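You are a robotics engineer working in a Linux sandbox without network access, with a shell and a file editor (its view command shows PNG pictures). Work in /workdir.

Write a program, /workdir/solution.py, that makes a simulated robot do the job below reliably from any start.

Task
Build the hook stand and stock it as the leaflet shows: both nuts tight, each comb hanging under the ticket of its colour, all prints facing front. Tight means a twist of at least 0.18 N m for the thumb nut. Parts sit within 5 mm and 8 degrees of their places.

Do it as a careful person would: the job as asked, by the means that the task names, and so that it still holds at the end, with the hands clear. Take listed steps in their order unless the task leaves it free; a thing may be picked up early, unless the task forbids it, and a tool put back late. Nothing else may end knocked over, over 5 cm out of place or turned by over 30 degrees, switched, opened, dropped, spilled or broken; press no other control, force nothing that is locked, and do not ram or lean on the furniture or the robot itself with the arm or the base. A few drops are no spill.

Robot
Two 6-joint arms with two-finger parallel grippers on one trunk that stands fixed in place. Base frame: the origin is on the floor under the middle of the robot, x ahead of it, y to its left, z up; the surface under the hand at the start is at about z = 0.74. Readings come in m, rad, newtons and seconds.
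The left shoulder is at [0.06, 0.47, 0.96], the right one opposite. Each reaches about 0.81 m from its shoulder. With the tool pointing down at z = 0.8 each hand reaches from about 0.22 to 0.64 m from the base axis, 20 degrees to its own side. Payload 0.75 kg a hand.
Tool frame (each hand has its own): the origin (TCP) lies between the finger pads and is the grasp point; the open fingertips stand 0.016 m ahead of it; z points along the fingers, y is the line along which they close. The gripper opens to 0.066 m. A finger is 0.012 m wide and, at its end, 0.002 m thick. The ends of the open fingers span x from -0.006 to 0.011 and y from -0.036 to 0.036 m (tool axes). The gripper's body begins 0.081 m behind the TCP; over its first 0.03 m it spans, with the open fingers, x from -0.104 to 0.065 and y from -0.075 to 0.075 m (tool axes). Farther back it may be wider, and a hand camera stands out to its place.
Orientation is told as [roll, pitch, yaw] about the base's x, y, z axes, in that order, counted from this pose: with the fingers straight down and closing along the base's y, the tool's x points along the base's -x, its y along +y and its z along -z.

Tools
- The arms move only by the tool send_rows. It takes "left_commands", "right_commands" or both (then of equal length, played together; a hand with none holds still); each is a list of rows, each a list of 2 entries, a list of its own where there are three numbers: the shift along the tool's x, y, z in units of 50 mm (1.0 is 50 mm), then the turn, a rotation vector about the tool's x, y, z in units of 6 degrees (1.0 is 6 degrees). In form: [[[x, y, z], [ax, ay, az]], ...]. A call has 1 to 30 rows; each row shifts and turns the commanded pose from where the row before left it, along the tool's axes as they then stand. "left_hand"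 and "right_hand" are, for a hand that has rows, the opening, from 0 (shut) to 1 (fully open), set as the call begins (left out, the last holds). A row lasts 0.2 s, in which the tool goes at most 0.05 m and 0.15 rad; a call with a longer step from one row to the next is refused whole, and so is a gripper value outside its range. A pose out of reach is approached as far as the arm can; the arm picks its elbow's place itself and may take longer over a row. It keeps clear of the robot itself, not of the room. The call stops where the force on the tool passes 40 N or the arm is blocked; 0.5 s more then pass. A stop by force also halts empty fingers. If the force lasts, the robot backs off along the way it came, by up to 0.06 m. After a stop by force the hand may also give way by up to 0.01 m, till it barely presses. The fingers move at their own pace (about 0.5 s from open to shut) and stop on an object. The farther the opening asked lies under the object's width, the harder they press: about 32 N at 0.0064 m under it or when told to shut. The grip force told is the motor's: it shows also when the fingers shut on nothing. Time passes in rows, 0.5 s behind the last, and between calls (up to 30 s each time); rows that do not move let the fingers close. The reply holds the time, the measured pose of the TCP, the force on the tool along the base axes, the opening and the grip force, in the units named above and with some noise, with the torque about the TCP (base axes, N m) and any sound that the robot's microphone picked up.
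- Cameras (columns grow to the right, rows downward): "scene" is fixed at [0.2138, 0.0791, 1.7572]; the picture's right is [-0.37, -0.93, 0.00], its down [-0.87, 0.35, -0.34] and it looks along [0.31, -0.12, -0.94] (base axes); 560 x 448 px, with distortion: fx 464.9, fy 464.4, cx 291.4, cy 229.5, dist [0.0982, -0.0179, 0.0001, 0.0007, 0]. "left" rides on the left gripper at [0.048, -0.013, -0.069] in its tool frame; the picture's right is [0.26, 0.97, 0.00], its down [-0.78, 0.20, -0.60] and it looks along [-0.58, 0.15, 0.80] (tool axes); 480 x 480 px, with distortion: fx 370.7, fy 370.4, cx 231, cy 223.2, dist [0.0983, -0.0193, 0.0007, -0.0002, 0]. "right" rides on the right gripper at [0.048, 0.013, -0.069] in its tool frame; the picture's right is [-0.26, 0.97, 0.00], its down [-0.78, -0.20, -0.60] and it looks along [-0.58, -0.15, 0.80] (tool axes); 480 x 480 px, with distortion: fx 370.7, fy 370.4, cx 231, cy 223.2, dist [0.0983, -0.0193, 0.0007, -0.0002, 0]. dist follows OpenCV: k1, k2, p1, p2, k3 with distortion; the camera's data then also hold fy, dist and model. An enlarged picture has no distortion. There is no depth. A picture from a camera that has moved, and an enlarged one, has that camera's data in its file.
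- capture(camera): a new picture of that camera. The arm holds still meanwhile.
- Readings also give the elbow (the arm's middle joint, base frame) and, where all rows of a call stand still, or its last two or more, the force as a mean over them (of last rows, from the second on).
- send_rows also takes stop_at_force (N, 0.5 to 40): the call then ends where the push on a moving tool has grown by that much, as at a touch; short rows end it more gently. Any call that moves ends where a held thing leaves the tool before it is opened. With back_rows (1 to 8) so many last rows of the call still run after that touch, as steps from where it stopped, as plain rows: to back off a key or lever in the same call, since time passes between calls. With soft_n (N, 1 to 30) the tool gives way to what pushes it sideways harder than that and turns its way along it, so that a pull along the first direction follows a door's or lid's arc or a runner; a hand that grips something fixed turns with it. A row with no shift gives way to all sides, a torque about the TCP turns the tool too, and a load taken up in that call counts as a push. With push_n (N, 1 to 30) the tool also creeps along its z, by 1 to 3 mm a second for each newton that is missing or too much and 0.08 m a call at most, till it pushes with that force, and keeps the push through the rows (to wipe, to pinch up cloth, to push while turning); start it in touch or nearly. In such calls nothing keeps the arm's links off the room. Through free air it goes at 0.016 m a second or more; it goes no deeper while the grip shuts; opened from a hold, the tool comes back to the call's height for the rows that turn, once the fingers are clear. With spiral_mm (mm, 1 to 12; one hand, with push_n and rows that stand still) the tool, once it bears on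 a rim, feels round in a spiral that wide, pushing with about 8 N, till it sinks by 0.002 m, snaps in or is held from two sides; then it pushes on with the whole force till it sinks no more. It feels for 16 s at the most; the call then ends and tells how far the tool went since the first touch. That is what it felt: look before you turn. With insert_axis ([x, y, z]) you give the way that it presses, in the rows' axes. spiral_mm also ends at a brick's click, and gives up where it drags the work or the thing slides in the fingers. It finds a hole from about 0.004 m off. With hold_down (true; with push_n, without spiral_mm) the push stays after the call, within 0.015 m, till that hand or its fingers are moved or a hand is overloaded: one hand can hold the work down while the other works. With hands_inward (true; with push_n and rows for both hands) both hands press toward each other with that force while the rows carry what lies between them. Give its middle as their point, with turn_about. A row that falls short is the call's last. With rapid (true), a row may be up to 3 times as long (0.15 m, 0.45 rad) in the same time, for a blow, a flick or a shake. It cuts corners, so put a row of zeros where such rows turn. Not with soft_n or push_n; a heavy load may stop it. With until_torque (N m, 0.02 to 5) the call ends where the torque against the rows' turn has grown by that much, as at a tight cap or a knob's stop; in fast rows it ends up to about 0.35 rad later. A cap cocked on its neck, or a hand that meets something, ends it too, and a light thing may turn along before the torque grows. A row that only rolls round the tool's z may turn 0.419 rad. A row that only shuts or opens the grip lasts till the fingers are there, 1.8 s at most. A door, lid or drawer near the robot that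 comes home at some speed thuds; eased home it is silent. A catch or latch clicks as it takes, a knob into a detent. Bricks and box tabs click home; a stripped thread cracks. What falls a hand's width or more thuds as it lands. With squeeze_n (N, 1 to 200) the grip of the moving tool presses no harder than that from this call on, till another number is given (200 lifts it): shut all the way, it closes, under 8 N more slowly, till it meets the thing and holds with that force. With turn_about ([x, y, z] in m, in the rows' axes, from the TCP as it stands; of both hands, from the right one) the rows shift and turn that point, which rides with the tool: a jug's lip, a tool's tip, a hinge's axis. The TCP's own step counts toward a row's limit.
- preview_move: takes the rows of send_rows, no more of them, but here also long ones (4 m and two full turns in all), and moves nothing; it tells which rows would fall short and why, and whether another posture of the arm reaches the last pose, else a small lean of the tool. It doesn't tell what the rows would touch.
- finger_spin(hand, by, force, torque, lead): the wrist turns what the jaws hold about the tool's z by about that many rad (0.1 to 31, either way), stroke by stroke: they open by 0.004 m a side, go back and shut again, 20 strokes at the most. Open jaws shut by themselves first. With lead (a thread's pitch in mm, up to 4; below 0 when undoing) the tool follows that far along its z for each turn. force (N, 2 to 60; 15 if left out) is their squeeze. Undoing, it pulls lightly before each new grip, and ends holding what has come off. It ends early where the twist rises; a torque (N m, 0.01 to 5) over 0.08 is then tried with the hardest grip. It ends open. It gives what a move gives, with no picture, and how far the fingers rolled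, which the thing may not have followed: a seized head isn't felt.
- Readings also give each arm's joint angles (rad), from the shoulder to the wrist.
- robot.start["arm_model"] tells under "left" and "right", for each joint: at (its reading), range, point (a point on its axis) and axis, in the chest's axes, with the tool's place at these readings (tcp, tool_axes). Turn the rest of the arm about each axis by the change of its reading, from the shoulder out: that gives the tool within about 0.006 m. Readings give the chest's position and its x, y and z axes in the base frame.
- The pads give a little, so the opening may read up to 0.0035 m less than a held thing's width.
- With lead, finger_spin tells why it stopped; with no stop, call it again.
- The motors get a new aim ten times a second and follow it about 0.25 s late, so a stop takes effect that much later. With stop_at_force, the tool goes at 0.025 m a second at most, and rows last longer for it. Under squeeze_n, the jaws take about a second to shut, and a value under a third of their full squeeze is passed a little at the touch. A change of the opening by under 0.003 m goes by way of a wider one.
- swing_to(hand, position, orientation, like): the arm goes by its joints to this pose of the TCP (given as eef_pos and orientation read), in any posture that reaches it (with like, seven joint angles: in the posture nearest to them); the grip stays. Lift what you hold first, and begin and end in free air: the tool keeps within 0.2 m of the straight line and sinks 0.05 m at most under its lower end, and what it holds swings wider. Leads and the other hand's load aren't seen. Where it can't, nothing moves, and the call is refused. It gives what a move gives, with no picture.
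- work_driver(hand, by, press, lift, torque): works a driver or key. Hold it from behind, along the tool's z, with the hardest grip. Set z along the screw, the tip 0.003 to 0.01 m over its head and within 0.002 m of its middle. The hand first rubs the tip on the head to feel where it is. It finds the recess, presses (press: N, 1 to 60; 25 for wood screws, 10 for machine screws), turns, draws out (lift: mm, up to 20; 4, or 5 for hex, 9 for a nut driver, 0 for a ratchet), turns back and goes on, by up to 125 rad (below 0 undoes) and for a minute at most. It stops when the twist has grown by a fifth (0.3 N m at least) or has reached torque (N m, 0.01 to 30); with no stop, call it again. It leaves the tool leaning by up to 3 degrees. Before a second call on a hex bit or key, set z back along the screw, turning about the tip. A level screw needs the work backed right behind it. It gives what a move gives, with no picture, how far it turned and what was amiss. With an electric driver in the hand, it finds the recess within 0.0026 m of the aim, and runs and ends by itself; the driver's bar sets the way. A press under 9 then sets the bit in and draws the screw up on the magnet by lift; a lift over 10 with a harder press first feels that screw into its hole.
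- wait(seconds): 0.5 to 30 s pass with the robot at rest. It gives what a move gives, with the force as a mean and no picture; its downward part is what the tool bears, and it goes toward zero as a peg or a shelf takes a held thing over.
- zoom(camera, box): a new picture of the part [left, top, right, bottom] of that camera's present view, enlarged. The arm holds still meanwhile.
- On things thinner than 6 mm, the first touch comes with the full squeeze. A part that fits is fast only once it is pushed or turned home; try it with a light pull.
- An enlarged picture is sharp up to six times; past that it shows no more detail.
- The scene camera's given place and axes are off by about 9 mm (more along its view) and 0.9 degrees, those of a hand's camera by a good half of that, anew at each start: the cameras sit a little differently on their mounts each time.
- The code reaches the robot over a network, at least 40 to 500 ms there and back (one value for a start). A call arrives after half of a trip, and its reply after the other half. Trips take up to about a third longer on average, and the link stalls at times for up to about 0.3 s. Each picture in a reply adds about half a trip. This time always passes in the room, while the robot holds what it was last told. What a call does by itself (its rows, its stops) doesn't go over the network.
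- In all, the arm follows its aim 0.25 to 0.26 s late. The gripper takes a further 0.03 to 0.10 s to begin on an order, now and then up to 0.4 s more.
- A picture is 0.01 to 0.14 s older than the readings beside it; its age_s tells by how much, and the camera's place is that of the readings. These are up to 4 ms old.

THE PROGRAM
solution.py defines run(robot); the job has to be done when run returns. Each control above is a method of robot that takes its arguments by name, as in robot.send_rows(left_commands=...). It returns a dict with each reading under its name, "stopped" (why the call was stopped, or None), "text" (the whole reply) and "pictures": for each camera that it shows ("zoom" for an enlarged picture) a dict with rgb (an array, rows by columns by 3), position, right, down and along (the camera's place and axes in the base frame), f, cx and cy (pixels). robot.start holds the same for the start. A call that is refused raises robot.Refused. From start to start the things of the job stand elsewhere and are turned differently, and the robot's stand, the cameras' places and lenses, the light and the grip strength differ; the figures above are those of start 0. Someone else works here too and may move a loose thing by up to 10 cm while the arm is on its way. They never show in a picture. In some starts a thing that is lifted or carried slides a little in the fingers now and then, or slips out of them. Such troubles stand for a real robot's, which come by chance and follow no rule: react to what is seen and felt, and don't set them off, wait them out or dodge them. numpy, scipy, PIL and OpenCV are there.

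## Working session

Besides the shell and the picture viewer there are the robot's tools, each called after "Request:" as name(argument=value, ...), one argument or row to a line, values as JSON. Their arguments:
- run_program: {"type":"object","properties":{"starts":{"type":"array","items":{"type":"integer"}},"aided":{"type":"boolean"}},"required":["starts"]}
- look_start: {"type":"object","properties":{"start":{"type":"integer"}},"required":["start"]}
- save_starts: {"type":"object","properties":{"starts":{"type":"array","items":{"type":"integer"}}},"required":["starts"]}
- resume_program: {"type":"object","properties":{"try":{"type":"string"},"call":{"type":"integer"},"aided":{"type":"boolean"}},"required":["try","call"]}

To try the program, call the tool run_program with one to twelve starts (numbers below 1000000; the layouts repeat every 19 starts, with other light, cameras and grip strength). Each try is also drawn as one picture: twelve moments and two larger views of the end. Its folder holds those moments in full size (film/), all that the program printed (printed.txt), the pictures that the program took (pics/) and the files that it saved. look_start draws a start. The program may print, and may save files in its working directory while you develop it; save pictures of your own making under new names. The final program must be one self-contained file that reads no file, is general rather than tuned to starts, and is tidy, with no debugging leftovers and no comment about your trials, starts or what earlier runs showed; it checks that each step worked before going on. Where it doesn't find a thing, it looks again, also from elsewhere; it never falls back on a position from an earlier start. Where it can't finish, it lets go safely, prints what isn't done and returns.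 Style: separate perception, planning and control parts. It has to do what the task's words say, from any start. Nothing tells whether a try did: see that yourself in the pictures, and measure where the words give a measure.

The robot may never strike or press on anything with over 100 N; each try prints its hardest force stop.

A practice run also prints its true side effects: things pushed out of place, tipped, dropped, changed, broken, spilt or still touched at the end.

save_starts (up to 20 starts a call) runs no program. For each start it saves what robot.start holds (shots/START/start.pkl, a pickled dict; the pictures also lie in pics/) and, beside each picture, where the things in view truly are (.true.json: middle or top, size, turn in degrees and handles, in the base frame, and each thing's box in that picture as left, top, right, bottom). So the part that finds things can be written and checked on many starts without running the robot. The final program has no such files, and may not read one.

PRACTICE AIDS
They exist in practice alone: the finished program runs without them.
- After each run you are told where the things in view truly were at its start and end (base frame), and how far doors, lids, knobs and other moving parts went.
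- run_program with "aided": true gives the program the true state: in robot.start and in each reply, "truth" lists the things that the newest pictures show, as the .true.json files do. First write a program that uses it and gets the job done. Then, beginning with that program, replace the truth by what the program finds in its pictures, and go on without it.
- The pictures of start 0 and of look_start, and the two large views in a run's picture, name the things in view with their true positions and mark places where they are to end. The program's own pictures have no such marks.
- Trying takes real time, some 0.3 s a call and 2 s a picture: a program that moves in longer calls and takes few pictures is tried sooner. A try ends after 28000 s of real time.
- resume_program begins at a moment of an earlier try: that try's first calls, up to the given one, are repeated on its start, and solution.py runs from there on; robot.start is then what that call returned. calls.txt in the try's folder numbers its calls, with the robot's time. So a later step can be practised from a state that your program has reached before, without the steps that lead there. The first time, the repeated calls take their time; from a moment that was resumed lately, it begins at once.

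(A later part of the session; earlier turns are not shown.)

```bash
cd /workdir && ls && wc -l src/*.py dev/*.py && cat mk.sh build.sh && cat src/a_geometry.py src/b_parts.py
```

```text
build.sh
dev
exp
mk.sh
pics
runs
shots
solution.py
src
src_old
start0
   266 src/a_geometry.py
   333 src/b_parts.py
   446 src/c_vision.py
   222 src/d_eyes.py
   420 src/e_plan.py
   264 src/f_arm.py
   231 src/g_skills.py
    93 src/h_job.py
    23 dev/an4.py
     9 dev/an4b.py
    28 dev/base0.py
    15 dev/common.py
    17 dev/grip1.py
    68 dev/grip2.py
   180 dev/hooks.py
    25 dev/kin0.py
    35 dev/lib0.py
    16 dev/look.py
    42 dev/measure.py
    54 dev/measure2.py
    23 dev/measure3.py
    42 dev/pparts.py
    18 dev/room.py
    15 dev/sheet.py
     5 dev/t1.py
     8 dev/t_ev.py
    14 dev/t_plan.py
    14 dev/t_search.py
    27 dev/t_slide.py
     7 dev/t_survey.py
  2960 total
#!/bin/bash
# mk.sh STATE(run:call or -) UNTIL [exp file]
cd /workdir
if [ "$1" = "-" ]; then S=None; else S="'/workdir/runs/${1%:*}/state$(printf %04d ${1#*:}).pkl'"; fi
printf "\nSTATE, UNTIL = $S, '$2'\ndef patch(job): pass\n" > /tmp/cfg.py
./build.sh /tmp/cfg.py exp/go.py $3
#!/bin/bash
cd /workdir
if [ -z "$1" ]; then cat src/*.py > solution.py; else cat src/*.py dev/hooks.py "$@" > solution.py; fi
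python3 -c "import ast;ast.parse(open('solution.py').read())"
"""Builds the hook stand and stocks it, with two arms and three cameras.

The kit's shapes are known; where they are is measured by fitting their edges to pictures. One hand carries a
part while the other hand's camera watches it go in. The parts of this file: geometry, the kit, perception,
planning, control, and the job.
"""
import copy
import heapq
import itertools
from collections import namedtuple

import cv2
import numpy as np
from scipy.spatial import ConvexHull

MM = 0.001
DEG = np.pi / 180
UP = np.array([0.0, 0.0, 1.0])


class Trouble(Exception):
    """A step did not work; the message tells how."""


# ======================================================================================
# Geometry: poses are 4 x 4 matrices, twists are (shift, rotation vector)
# ======================================================================================

def rot(vector):
    return cv2.Rodrigues(np.asarray(vector, float))[0]


def about_y(angle):
    cosine, sine = np.cos(angle), np.sin(angle)
    return np.array([[cosine, 0, sine], [0, 1, 0], [-sine, 0, cosine]])


def about_z(angle):
    cosine, sine = np.cos(angle), np.sin(angle)
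    return np.array([[cosine, -sine, 0], [sine, cosine, 0], [0, 0, 1]])


def rotvec(matrix):
    """Rotation vector of a rotation matrix, exact also for very small turns."""
    skew = np.array([matrix[2, 1] - matrix[1, 2], matrix[0, 2] - matrix[2, 0], matrix[1, 0] - matrix[0, 1]]) / 2
    sine, cosine = np.linalg.norm(skew), (np.trace(matrix) - 1) / 2
    if cosine < -0.99:
        return cv2.Rodrigues(np.ascontiguousarray(matrix))[0].ravel()
    return skew * (np.arctan2(sine, cosine) / sine if sine > 1e-9 else 1.0)


def pose(position=(0, 0, 0), rotation=None):
    result = np.eye(4)
    result[:3, 3] = position
    if rotation is not None:
        result[:3, :3] = rotation
    return result


def at(x=0.0, y=0.0, z=0.0, yaw=0.0):
    """Pose from millimetres and degrees."""
    return pose(np.array([x, y, z]) * MM, about_z(yaw * DEG))


def inv(T):
    return pose(-T[:3, :3].T @ T[:3, 3], T[:3, :3].T)


def trued(T):
    """A pose freed of the rounding errors that pile up in its axes."""
    left, _, right = np.linalg.svd(T[:3, :3])
    return pose(T[:3, 3], left @ right)


def apply(T, points):
    return np.asarray(points) @ T[:3, :3].T + T[:3, 3]


def shifted(T, shift):
    return pose(T[:3, 3] + shift, T[:3, :3])


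def twisted(T, twist):
    """T shifted, and turned about its own origin, along the axes of its parent."""
    return pose(T[:3, 3] + twist[:3], rot(twist[3:]) @ T[:3, :3])


def twist_between(start, end):
    return np.concatenate([end[:3, 3] - start[:3, 3], rotvec(end[:3, :3] @ start[:3, :3].T)])


def gap_between(start, end):
    """Distance and angle between two poses."""
    twist = twist_between(start, end)
    return np.linalg.norm(twist[:3]), np.linalg.norm(twist[3:])


def yaw_of(T):
    return np.arctan2(T[1, 0] - T[0, 1], T[0, 0] + T[1, 1])


def tilt_of(T):
    return np.arccos(np.clip(T[2, 2], -1, 1))


def wrap(angle):
    return (angle + np.pi) % (2 * np.pi) - np.pi


def unit(vector):
    vector = np.asarray(vector, float)
    return vector / np.maximum(np.linalg.norm(vector, axis=-1, keepdims=True), 1e-12)


def cross(a, b):
    return a[..., [1, 2, 0]] * b[..., [2, 0, 1]] - a[..., [2, 0, 1]] * b[..., [1, 2, 0]]


class Solid:
    """A convex piece of a thing, from its corners in millimetres."""

    def __init__(self, corners, colour, smooth=False, edges=True, hollow=None):
        self.corners = np.asarray(corners, float) * MM
        self.colour, self.smooth, self.has_edges, self.hollow = colour, smooth, edges, hollow

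    def faces_and_edges(self):
        hull = ConvexHull(self.corners)
        planes, face_of = [], []
        for equation in hull.equations:
            same = [i for i, plane in enumerate(planes) if np.abs(plane - equation).max() < 1e-6]
            face_of.append(same[0] if same else len(planes))
            if not same:
                planes.append(equation)
        edges = []
        for i, (triangle, neighbours) in enumerate(zip(hull.simplices, hull.neighbors)):
            for k, j in enumerate(neighbours):
                if j > i and face_of[i] != face_of[j]:
                    edges.append((triangle[(k + 1) % 3], triangle[(k + 2) % 3], face_of[i], face_of[j]))
        return np.array(planes), edges


class Shape:
    """A rigid thing made of convex solids, with the edges that a camera can see on it."""
    FACES = 14

    def __init__(self, solids, rings=()):
        self.solids = solids
        self.corners = np.vstack([solid.corners for solid in solids] + [ring[0] * MM for ring in rings])
        self.planes = np.tile([0.0, 0.0, 0.0, -1.0], (len(solids), self.FACES, 1))
        self.colours = np.zeros((len(solids), self.FACES, 3))
        self.hulls = np.zeros((len(solids), 8, 3))
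        self.hull_normals = np.tile(np.eye(3), (len(solids), 3, 1))
        ends, normals, outline, paint = [], [], [], []
        first = 0
        for i, solid in enumerate(solids):
            planes, edges = solid.faces_and_edges()
            self.planes[i, :len(planes)] = planes
            self.colours[i] = solid.colour
            if len(solid.corners) == 8 and len(planes) == 6:
                self.hulls[i], self.hull_normals[i, 3:] = solid.corners, planes[:, :3]
            else:
                self.hulls[i] = list(itertools.product(*zip(solid.corners.min(0), solid.corners.max(0))))
            if solid.hollow is not None:
                self.colours[i, :len(planes)][planes[:, :3] @ solid.hollow > 0.99] *= 0.55
            for a, b, f, g in edges if solid.has_edges else ():
                ends.append((first + a, first + b))
                normals.append((planes[f, :3], planes[g, :3]))
                outline.append(solid.smooth and planes[f, :3] @ planes[g, :3] > 0.6)
                paint.append(np.zeros(3))
            first += len(solid.corners)
        for corners, normal, inner_colour in rings:
            for k in range(len(corners)):
                ends.append((first + k, first + (k + 1) % len(corners)))
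                normals.append((normal, normal))
                outline.append(False)
                paint.append(inner_colour)
            first += len(corners)
        self.ends = np.array(ends, int).reshape(-1, 2)
        self.normals = np.array(normals, float).reshape(-1, 2, 3)
        self.outline_only = np.array(outline, bool)
        self.paint = np.array(paint, float).reshape(-1, 3)
        self.low, self.high = self.corners.min(0), self.corners.max(0)
        self.middle = (self.low + self.high) / 2
        self.radius = np.linalg.norm(self.high - self.low) / 2
        self.bounds = np.array(list(itertools.product(*zip(self.low, self.high))))
        self.colour = solids[0].colour
        volumes = np.array([ConvexHull(solid.corners).volume for solid in solids])
        self.balance = volumes @ [solid.corners.mean(0) for solid in solids] / volumes.sum()

    def resting_poses(self):
        """The ways in which it can lie on a level surface, with its balance point over the origin."""
        hull, poses = ConvexHull(self.corners), []
        for plane in hull.equations:
            if any(T[2, :3] @ plane[:3] < -0.99 for T in poses):
                continue
            axis = np.cross(plane[:3], -UP + [1e-9, 0, 0])
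            rotation = rot(unit(axis) * np.arccos(np.clip(-plane[2], -1, 1)))
            corners = (self.corners - self.balance) @ rotation.T
            feet = cv2.convexHull(np.float32(corners[corners[:, 2] < corners[:, 2].min() + 0.2 * MM, :2] / MM))
            if cv2.pointPolygonTest(feet, (0, 0), True) > -0.09 * corners[:, 2].min() / MM:
                poses.append(pose(-rotation @ self.balance - UP * corners[:, 2].min(), rotation))
        return poses


def box(x, y, z, colour, **options):
    return Solid(list(itertools.product(x, y, z)), colour, **options)


def span(half, middle=0.0):
    return middle - half, middle + half


def prism(section, axis, extent, colour, **options):
    """A convex section, given in the two other coordinates, drawn out along an axis."""
    return Solid([np.insert(np.array(point, float), axis, end) for point in section for end in extent],
                 colour, **options)


def circle(radius, middle=(0.0, 0.0, 0.0), count=12):
    angles = (np.arange(count) + 0.5) * 2 * np.pi / count
    return np.column_stack([np.cos(angles), np.sin(angles), 0 * angles]) * radius * (1 + 1.6 / count ** 2) + middle


def rod(start, end, radius, colour, **options):
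    axis = unit(np.subtract(end, start))
    across = unit(np.cross(axis, [0.0, 1.0, 0.0]))
    ring = circle(radius) @ np.array([across, np.cross(axis, across), axis])
    return Solid(np.vstack([ring + start, ring + end]), colour, smooth=True, **options)


def pocket(middle, half, wall, z, lead, colour, ends=True):
    """Four mitred walls round a rectangular hole whose mouth is chamfered by lead (width, depth)."""
    section = [(0, z[0]), (wall, z[0]), (wall, z[1]), (lead[0], z[1]), (0, z[1] - lead[1])]
    walls = []
    for axis, side in itertools.product((0, 1) if ends else (0,), (-1, 1)):
        corners = []
        for (out, height), end in itertools.product(section, (-1, 1)):
            corner = [0.0, 0.0, height]
            corner[axis] = middle[axis] + side * (half[axis] + out)
            corner[1 - axis] = middle[1 - axis] + end * (half[1 - axis] + out * ends)
            corners.append(corner)
        walls.append(Solid(corners, colour, hollow=-side * np.eye(3)[axis]))
    return walls


class Frame:
    """A place in a tree of poses; with a shape it is a thing that can be seen and hit."""

    def __init__(self, name, local, parent=None, shape=None):
        self.name, self.local, self.parent, self.shape = name, local, parent, shape

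    @property
    def world(self):
        return self.local if self.parent is None else self.parent.world @ self.local

    @world.setter
    def world(self, T):
        self.local = trued(T if self.parent is None else inv(self.parent.world) @ T)

    def chain(self):
        return [self] + (self.parent.chain() if self.parent else [])

    def attach(self, parent):
        T = self.world
        self.parent = parent
        self.world = T


# ======================================================================================
# The kit and the grippers, in millimetres. A part's x points to the stand's back, z up.
# ======================================================================================

TABLE_HEIGHT = 0.74
ROOM_GREY = np.array([150.0, 148.0, 138.0])
BLUE, STEEL, WHITE, WIRE = (62, 108, 160), (200, 203, 200), (195, 198, 194), (210, 208, 200)
HOLDER, MAT, WOOD, BOARD = (78, 80, 80), (100, 106, 108), (205, 190, 150), (250, 228, 180)
YELLOW, RED, BLACK, PAPER = (235, 205, 40), (195, 48, 42), (46, 46, 43), (235, 232, 220)
COLOURS = {"green": (25, 125, 65), "pink": (215, 105, 150), "orange": (225, 120, 45), "purple": (115, 65, 170)}
PALETTE = (BLUE, YELLOW, RED, *COLOURS.values())

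PLATE_TOP, SOCKET_TOP, GROOVE_TOP, SLOT_TOP = 14.0, 44.0, 31.6, 23.9
POST_X, POST_Y, SLOT_X = 42.8, 150.0, -61.2
POST_LENGTH, STUD_TOP, BAR_HEIGHT, NUT_HEIGHT = 135.0, 166.0, 20.0, 16.6
SEATS = dict(zip(COLOURS, (102.0, 34.0, -34.0, -102.0)))
RIBS = (-120, -84, -52, -16, 16, 52, 84, 120)
HOOK_FLOOR, HOOK_TOP, HOOK_LEG = 2.0, 13.1, 26.9
WIRE_Z, WIRE_BEND, WIRE_TIP = -18.8, -70.0, (-83.5, 0.0, -14.3)
CARD_HEIGHT, HOLE_LOW, HOLE_TOP = 110.0, 86.2, 96.2
COMB_X = -47.3
MAT_TOP, RAIL_X, RAIL_TOP = 6.0, -0.3, 46.1

# Places in the kit's frame, which lies on the table between the two mats.
TABLE_FRONT, TABLE_END, MAT_X, MATS_Y = -165, -500, (-110, 214.2), ((200.3, 405), (-414.7, -210.4))
UPRIGHT_HOLDERS = ((185, 245), (185, 305))
TICKET_HOLDERS = ((-5, 240), (75, 240), (-5, 310), (75, 310))
COMB_HOLDERS = ((179.8, -335), (99.8, -255), (179.8, -255), (99.8, -335))
HOOK_HOLDERS = (-233, -285, -337, -389)
PANEL_HOLDER, SIGN_HOLDER = (50, 380), (-85, 275)


def base_shape():
    plate = Solid([(x * (72.5 - cut), y * (170 - cut), z) for x in (-1, 1) for y in (-1, 1)
                   for cut, z in ((0.6, 2.5), (0, 3.1), (0, PLATE_TOP - 1.2), (1.2, PLATE_TOP))], BLUE)
    solids = [plate, box(span(58), span(155), (0, 2.5), BLACK, edges=False)]
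    for y in (POST_Y, -POST_Y):
        solids += pocket((POST_X, y), (10.45, 10.45), 3.8, (PLATE_TOP, SOCKET_TOP), (1.3, 2.4), BLUE)
    solids += pocket((POST_X, 0), (2.05, 135.7), 3.8, (PLATE_TOP, GROOVE_TOP), (1.2, 2.4), BLUE, ends=False)
    return Shape(solids + pocket((SLOT_X, 0), (2.4, 60.5), 3.9, (PLATE_TOP, SLOT_TOP), (1.4, 2.2), BLUE))


def bar_shape():
    ribs = [prism([(y - 1.5, 20), (y + 1.5, 20), (y + 1.5, 21.2), (y + 0.4, 23), (y - 0.4, 23), (y - 1.5, 21.2)],
                  0, span(9), STEEL) for y in RIBS]
    holes = [(circle(4.4, (0, y, BAR_HEIGHT))[::-1], UP, (30, 45, 60)) for y in (POST_Y, -POST_Y)]
    return Shape([box(span(9.9), span(164), (0, BAR_HEIGHT), BLUE)] + ribs, holes)


def nut_shape():
    angles = (np.arange(8) + 0.5) * np.pi / 4
    grip = prism(np.column_stack([np.cos(angles), np.sin(angles)]) * 14.5, 2, (4.6, NUT_HEIGHT), RED, smooth=True)
    return Shape([grip, rod((0, 0, 0), (0, 0, 4.6), 8, RED)],
                 [(circle(3.5, (0, 0, NUT_HEIGHT), 8)[::-1], UP, (60, 15, 12))])


def hook_shape():
    legs = [prism([(side * 13.4, 0), (side * 10.4, 0), (side * 10.4, 3 - drop), (side * 12.4, -drop),
                   (side * 13.4, -drop)], 1, span(14), WHITE) for side, drop in ((-1, HOOK_LEG), (1, 12))]
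    wire = [rod((-13.4, 0, WIRE_Z), (WIRE_BEND, 0, WIRE_Z), 1.9, WIRE), rod((WIRE_BEND, 0, WIRE_Z), WIRE_TIP, 1.9, WIRE)]
    return Shape([box(span(13.4), span(14), (0, HOOK_FLOOR), WHITE)] + legs + wire
                 + pocket((0, 0), (1.9, 10.4), 3.4, (HOOK_FLOOR, HOOK_TOP), (1.25, 2.15), WHITE))


def comb_shape(colour):
    card, knee = span(1.15), HOLE_TOP - 3.5
    solids = [box(card, span(26), (0, HOLE_LOW), colour), box(card, span(26), (HOLE_TOP, CARD_HEIGHT), colour),
              box((-5, -1.15), span(15), (12, 78), colour, edges=False)]
    for side in (-1, 1):
        solids.append(box(card, (side * 5.5, side * 26), (HOLE_LOW, knee), colour))
        solids.append(prism([(side * 26, knee), (side * 5.5, knee), (side * 2, HOLE_TOP), (side * 26, HOLE_TOP)],
                            0, card, colour))
    return Shape(solids)


def ticket_shape(colour):
    return Shape([box(span(1.4), span(23), (13.7, 41), colour), box(span(1.4), span(10), (0, 13.7), colour)])


def holder(middle, half, wall, top):
    return pocket(middle, half, wall, (MAT_TOP, top), (0.01, 0.01), HOLDER)


def left_mat_shape():
    solids = [box(MAT_X, MATS_Y[0], (0, MAT_TOP), MAT)]
    for middle in UPRIGHT_HOLDERS:
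        solids += holder(middle, (11.2, 11.2), 2.8, 26)
    for middle in TICKET_HOLDERS:
        solids += holder(middle, (2.2, 11.2), 2.7, 16.1)
    return Shape(solids + holder(SIGN_HOLDER, (2.4, 61), 2.9, 15.8) + holder(PANEL_HOLDER, (132.2, 1.9), 2.8, 32))


def right_mat_shape():
    solids = [box(MAT_X, MATS_Y[1], (0, MAT_TOP), MAT),
              box(span(9.5, RAIL_X), (-406.6, -215.3), (MAT_TOP, RAIL_TOP - 0.6), HOLDER)]
    for middle in COMB_HOLDERS:
        solids += holder(middle, (1.8, 27.2), 2.7, 21.2)
    return Shape(solids)


def finger_shape(side):
    """One finger in the tool's axes, with its tip's inner face at y = 0."""
    blade = Solid([(x, side * y, 16) for x in (-1.3, 8.7) for y in (-0.1, 1.3)]
                  + [(x, side * y, -28) for x in (-17.2, 17.4) for y in (4.4, 21.1)], BLACK)
    neck = Solid([(x, side * y, -28) for x in (-17.2, 17.4) for y in (4.4, 21.1)]
                 + [(x, side * y, -40) for x in (-22.5, 27) for y in (5.5, 26)], BLACK, edges=False)
    return Shape([blade, neck, box((-26, 27), (side * 5.5, side * 26), (-70, -40), BLACK, edges=False)])


def hand_shape(side):
    plain = {"colour": BLACK, "edges": False}
    return Shape([box((-20, 30), span(76), (-102, -68), **plain), box((-36, 22), span(22), (-135, -80), **plain),
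                  box((-108, -36), span(23), (-138, -86), **plain), box(span(33), span(33), (-215, -135), **plain),
                  box((41, 66), span(13, -side * 16), (-94, -69), **plain)])


SHAPES = {
    "base": base_shape(), "bar": bar_shape(), "nut": nut_shape(), "hook": hook_shape(),
    "upright": Shape([box(span(9.95), span(9.95), (0, POST_LENGTH), STEEL),
                      rod((0, 0, POST_LENGTH), (0, 0, STUD_TOP - 1), 2.9, WIRE)]),
    "panel": Shape([box(span(1.5), span(131), (0, 132), BOARD)]),
    "sign": Shape([box(span(2), span(60), (0, 35.8), YELLOW)]),
    **{f"{name} comb": comb_shape(colour) for name, colour in COLOURS.items()},
    **{f"{name} ticket": ticket_shape(colour) for name, colour in COLOURS.items()},
    "left mat": left_mat_shape(), "right mat": right_mat_shape(),
    "left hand": hand_shape(1), "right hand": hand_shape(-1),
    "first finger": finger_shape(1), "second finger": finger_shape(-1),
    "upper arm": Shape([box((-85, 30), span(35), (-30, 335), BLACK, edges=False)]),
    "forearm": Shape([box(span(30), span(38), (-30, 330), BLACK, edges=False)]),
    "table": Shape([box((TABLE_FRONT, 470), (TABLE_END, 1200), (-30, 0), WOOD, edges=False)]),
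    "keep out": Shape([prism([(250, 0), (480, 0), (480, 290), (415, 290)], 1, (-360, 340), PAPER),
                       box((470, 520), span(900), (0, 900), PAPER), box((-200, 470), (535, 900), (0, 110), PAPER),
                       box((-200, 470), (-900, -560), (0, 110), PAPER)]),
    "platform": Shape([box((-300, 180), span(600), (600, 835), BLACK)]),
}

X, Y = np.eye(3)[:2]
PINCH = np.array([3.2, 0.0, 11.0]) * MM

# Where the fingertips can pinch a part: the point, the line along which they close, the width there, and a cost.
Site = namedtuple("Site", "point axis width cost")
# What the job needs to know of a kind of part: its sites, the points that go in first, how many turns about z
# leave it as it is, and how much it minds being held off its balance.
Kind = namedtuple("Kind", "sites tips turns weight")
KINDS = {
    "base": Kind([Site((POST_X, y, 22), X, 11.7, 0.0) for y in (-115, -60, 0, 60, 115)]
                 + [Site((POST_X, y, 24.5), about_y(lean * DEG) @ X, 15, 1.5) for y in (-115, -60, 60, 115)
                    for lean in (-20, 20)]
                 + [Site((SLOT_X, y, 21), X, 12.6, 0.2) for y in (-45, 0, 45)]
                 + [Site((POST_X, y, z), axis, 28.5, cost) for y in (POST_Y, -POST_Y)
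                    for z, axis, cost in ((32, X, 0.0), (40.5, Y, 0.8))],
                 [(0, 170, 0), (0, -170, 0)], 1, 0.0),
    "upright": Kind([Site((0, 0, z), axis, 20, cost) for z, cost in ((122, 0.0), (100, 0.1)) for axis in (X, Y)],
                    [(0, 0, 0)], 4, 1.0),
    "panel": Kind([Site((0, y, 118), X, 3, 0.0) for y in (-50, -25, 0, 25, 50)], [(0, 131, 0), (0, -131, 0)], 1, 1.0),
    "bar": Kind([Site((0, y, 12), X, 19.8, 0.0) for y in (-34, 0, 34)], [(0, POST_Y, 0), (0, -POST_Y, 0)], 2, 1.5),
    "nut": Kind([Site((0, 0, 11.5), X, 26.8, 0.0)], [(0, 0, 0)], 8, 0.0),
    "hook": Kind([Site((0, 0, -3), X, 26.8, 0.0), Site((0, 0, 9.5), Y, 27.6, 0.1), Site((0, 0, 10), X, 10.6, 0.4),
                  Site((0, 8, -4), X, 26.8, 0.2), Site((0, -8, -4), X, 26.8, 0.2)], [(0, 14, -12), (0, -14, -12)], 1, 0.1),
    "comb": Kind([Site((0, y, 101), X, 2.3, 0.0) for y in (-15, 15)] + [Site((0, 0, 101), Y, 52, 0.6)],
                 [(0, 0, 91)], 1, 0.1),
    "ticket": Kind([Site((0, 0, 31), X, 2.8, 0.0), Site((0, 0, 32), Y, 46, 0.5)], [(0, 10, 0), (0, -10, 0)], 1, 0.0),
    "sign": Kind([Site((0, y, 29), X, 4, 0.0) for y in (-20, 0, 20)], [(0, 60, 0), (0, -60, 0)], 1, 0.2),
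}


class Part(Frame):
    """A loose part of the kit. Its place is None while it is held or lost."""

    def __init__(self, name):
        super().__init__(name, np.eye(4), None, SHAPES[name])
        self.colour, _, self.kind = name.rpartition(" ")
        self.tips = np.array(KINDS[self.kind].tips) * MM
        self.turns = [at(yaw=360 * k / KINDS[self.kind].turns) for k in range(KINDS[self.kind].turns)]
        self.place = None
        self.lies = []
        for T in sorted(self.shape.resting_poses(), key=tilt_of):
            if all((T @ turn)[2, :3] @ known[2, :3] < 0.99 for known in self.lies for turn in self.turns):
                self.lies.append(T)


class Missing(Trouble):
    def __init__(self, part):
        super().__init__(f"the {part.name} is not where it should be")
        self.part = part


class Place:
    """Where a part can sit. Its way leads from the seat into free air, in the parent's axes.

    The part is caught as long as it is less than depth along that way; play is its room there, against a slot's.
    """

    def __init__(self, parent, seat, depth=0.0, way=None, colour="", play=1.0):
        self.parent, self.seat, self.depth, self.colour, self.play = parent, seat, depth * MM, colour, play
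        self.way = np.array([(0, 0, 0), *(way or [(0, 0, depth + 20)])]) * MM
        self.marks = np.append(0, np.cumsum(np.linalg.norm(np.diff(self.way, axis=0), axis=1)))
        self.length = self.marks[-1]

    def offset(self, distance):
        """The shift from the seat at this distance along the way, in the base's axes."""
        shift = np.array([np.interp(distance, self.marks, axis) for axis in self.way.T])
        return self.parent.world[:3, :3] @ (shift + min(distance, 0) * unit(self.way[1]))

    def pose(self, distance=0.0):
        return shifted(self.parent.world @ self.seat, self.offset(distance))

    def turned(self, seat):
        """The same place for a part that sits in it like this."""
        place = copy.copy(self)
        place.seat = seat
        return place

    def progress(self, part):
        """How far along the way the part's tips are."""
        tip, distances = part.tips.mean(0), np.arange(-0.01, self.length, 0.25 * MM)
        shift = self.parent.world[:3, :3].T @ (apply(part.world, tip) - apply(self.pose(), tip))
        way = np.column_stack([np.interp(distances, self.marks, axis) for axis in self.way.T])
        way += np.minimum(distances, 0)[:, None] * unit(self.way[1])
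        return distances[np.linalg.norm(way - shift, axis=1).argmin()]

    def misfit(self, part):
        """Distance and angle between a part and the seat, in the best of its equal turns."""
        seats = [self.pose() @ turn for turn in part.turns]
        turn, seat = min(((gap_between(seat, part.world)[1], seat) for seat in seats), key=lambda entry: entry[0])
        points = np.vstack([part.tips, part.shape.middle])
        return np.linalg.norm(apply(seat, points) - apply(part.world, points), axis=1).max(), turn


class World:
    """The table with the kit on it, as far as it is known."""
    NAMES = ["base", "upright", "upright", "panel", "bar", "nut", "nut", "hook", "hook", "hook", "hook",
             *(f"{colour} {kind}" for kind in ("comb", "ticket") for colour in COLOURS), "sign"]
    STEPS = ["base", "upright", "panel", "bar", "nut", "hook", "comb", "ticket", "sign"]

    def __init__(self):
        self.table = Frame("table", pose(UP * TABLE_HEIGHT), None, SHAPES["table"])
        self.mats = [Frame(name, np.eye(4), self.table, SHAPES[name]) for name in ("left mat", "right mat")]
        self.bounds = [Frame("keep out", np.eye(4), self.table, SHAPES["keep out"]),
                       Frame("platform", np.eye(4), None, SHAPES["platform"])]
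        self.parts = [Part(name) for name in self.NAMES]
        self.base = self.parts[0]

    def of_kind(self, kind):
        return [part for part in self.parts if part.kind == kind]

    def things(self):
        """All that has a known place and can be seen."""
        return [self.table] + self.mats + [part for part in self.parts if part.parent]

    def ground(self, point):
        """The height of the table, mat or base plate under a point."""
        x, y, _ = apply(inv(self.table.world), point) / MM
        height = MAT_TOP * any(MAT_X[0] < x < MAT_X[1] and low < y < high for low, high in MATS_Y)
        if self.base.parent and (np.abs(apply(inv(self.base.world), point)) < self.base.shape.high)[:2].all():
            height = PLATE_TOP
        return TABLE_HEIGHT + height * MM

    def put(self, part, place, T=None):
        part.parent, part.place = place.parent, place
        part.world = place.pose() if T is None else T

    def lay(self, part, T):
        """Notes that a part lies loose."""
        self.put(part, Place(self.table, inv(self.table.world) @ T))

    @staticmethod
    def lose(part):
        part.parent = part.place = None

    def holders(self, kind):
        """The places in which parts of this kind come."""
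        seats, depth = {
            "upright": ([at(*spot, MAT_TOP) for spot in UPRIGHT_HOLDERS], 20),
            "panel": ([at(*PANEL_HOLDER, MAT_TOP, 90)], 26),
            "hook": ([at(RAIL_X, y, RAIL_TOP) for y in HOOK_HOLDERS], 27),
            "comb": ([at(*spot, MAT_TOP) @ pose(rotation=about_y(-1.5 * DEG)) for spot in COMB_HOLDERS], 15.2),
            "ticket": ([at(*spot, MAT_TOP) for spot in TICKET_HOLDERS], 10.1),
            "sign": ([at(*SIGN_HOLDER, MAT_TOP)], 9.8),
        }.get(kind, ([], 0))
        return [Place(self.table, seat, depth) for seat in seats]

    def targets(self, kind):
        """The places of this kind on the stand, from left to right; None where what carries them is missing."""
        base = self.base
        if kind in ("upright", "panel", "bar", "sign"):
            return {
                "upright": [Place(base, at(POST_X, y, PLATE_TOP), SOCKET_TOP - PLATE_TOP) for y in (POST_Y, -POST_Y)],
                "panel": [Place(base, at(POST_X, 0, PLATE_TOP), GROOVE_TOP - PLATE_TOP, [(0, 0, 38), (-36, 0, 42)])],
                "bar": [Place(base, at(POST_X, 0, PLATE_TOP + POST_LENGTH), STUD_TOP - POST_LENGTH)],
                "sign": [Place(base, at(SLOT_X, 0, PLATE_TOP), SLOT_TOP - PLATE_TOP)],
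            }[kind]
        carrier = {"nut": "upright", "hook": "bar", "comb": "hook", "ticket": "hook"}[kind]
        carriers = [place and self.sitting(place, carrier) for place in self.targets(carrier)]
        if kind == "nut":
            seat, depth = at(0, 0, POST_LENGTH + BAR_HEIGHT), STUD_TOP - POST_LENGTH - BAR_HEIGHT
            return [upright and Place(upright, seat, depth) for upright in carriers]
        if kind == "hook":
            way = [(0, 0, 16), (-2, 0, 24), (-2, 0, 45)]
            return [carriers[0] and Place(carriers[0], at(0, y, BAR_HEIGHT), 12, way) for y in SEATS.values()]
        if kind == "ticket":
            return [hook and Place(hook, at(0, 0, HOOK_FLOOR), HOOK_TOP - HOOK_FLOOR, colour=colour)
                    for hook, colour in zip(carriers, COLOURS)]
        seat, tip, rise = at(COMB_X, 0, WIRE_Z + 1.9 - HOLE_TOP), WIRE_TIP[0] - COMB_X, WIRE_TIP[2] - WIRE_Z
        way = [(0, 0, 3), (WIRE_BEND - COMB_X, 0, 3), (tip, 0, 3 + rise), (tip - 22, 0, 3 + rise)]
        return [hook and Place(hook, seat, 5 - tip, way, colour, 1.6) for hook, colour in zip(carriers, COLOURS)]

    def finished(self, base_pose):
        """A world like this one in which the stand is complete."""
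        world = World()
        world.table.local = self.table.local
        world.lay(world.base, base_pose)
        for kind in self.STEPS[1:]:
            for part, place in zip(world.of_kind(kind), world.targets(kind)):
                world.put(part, place)
        return world

    def sitting(self, place, kind):
        """The part of this kind that was put into a place, if any."""
        for part in self.of_kind(kind):
            if part.place and part.parent is place.parent and place.misfit(part)[0] < 20 * MM:
                return part
        return None

    def home(self, place, kind):
        """The part that fills a place as it should, if any."""
        part = self.sitting(place, kind)
        if part and part.colour == place.colour:
            shift, turn = place.misfit(part)
            return part if shift < 3.5 * MM * place.play and turn < 6.5 * DEG else None
        return None
```

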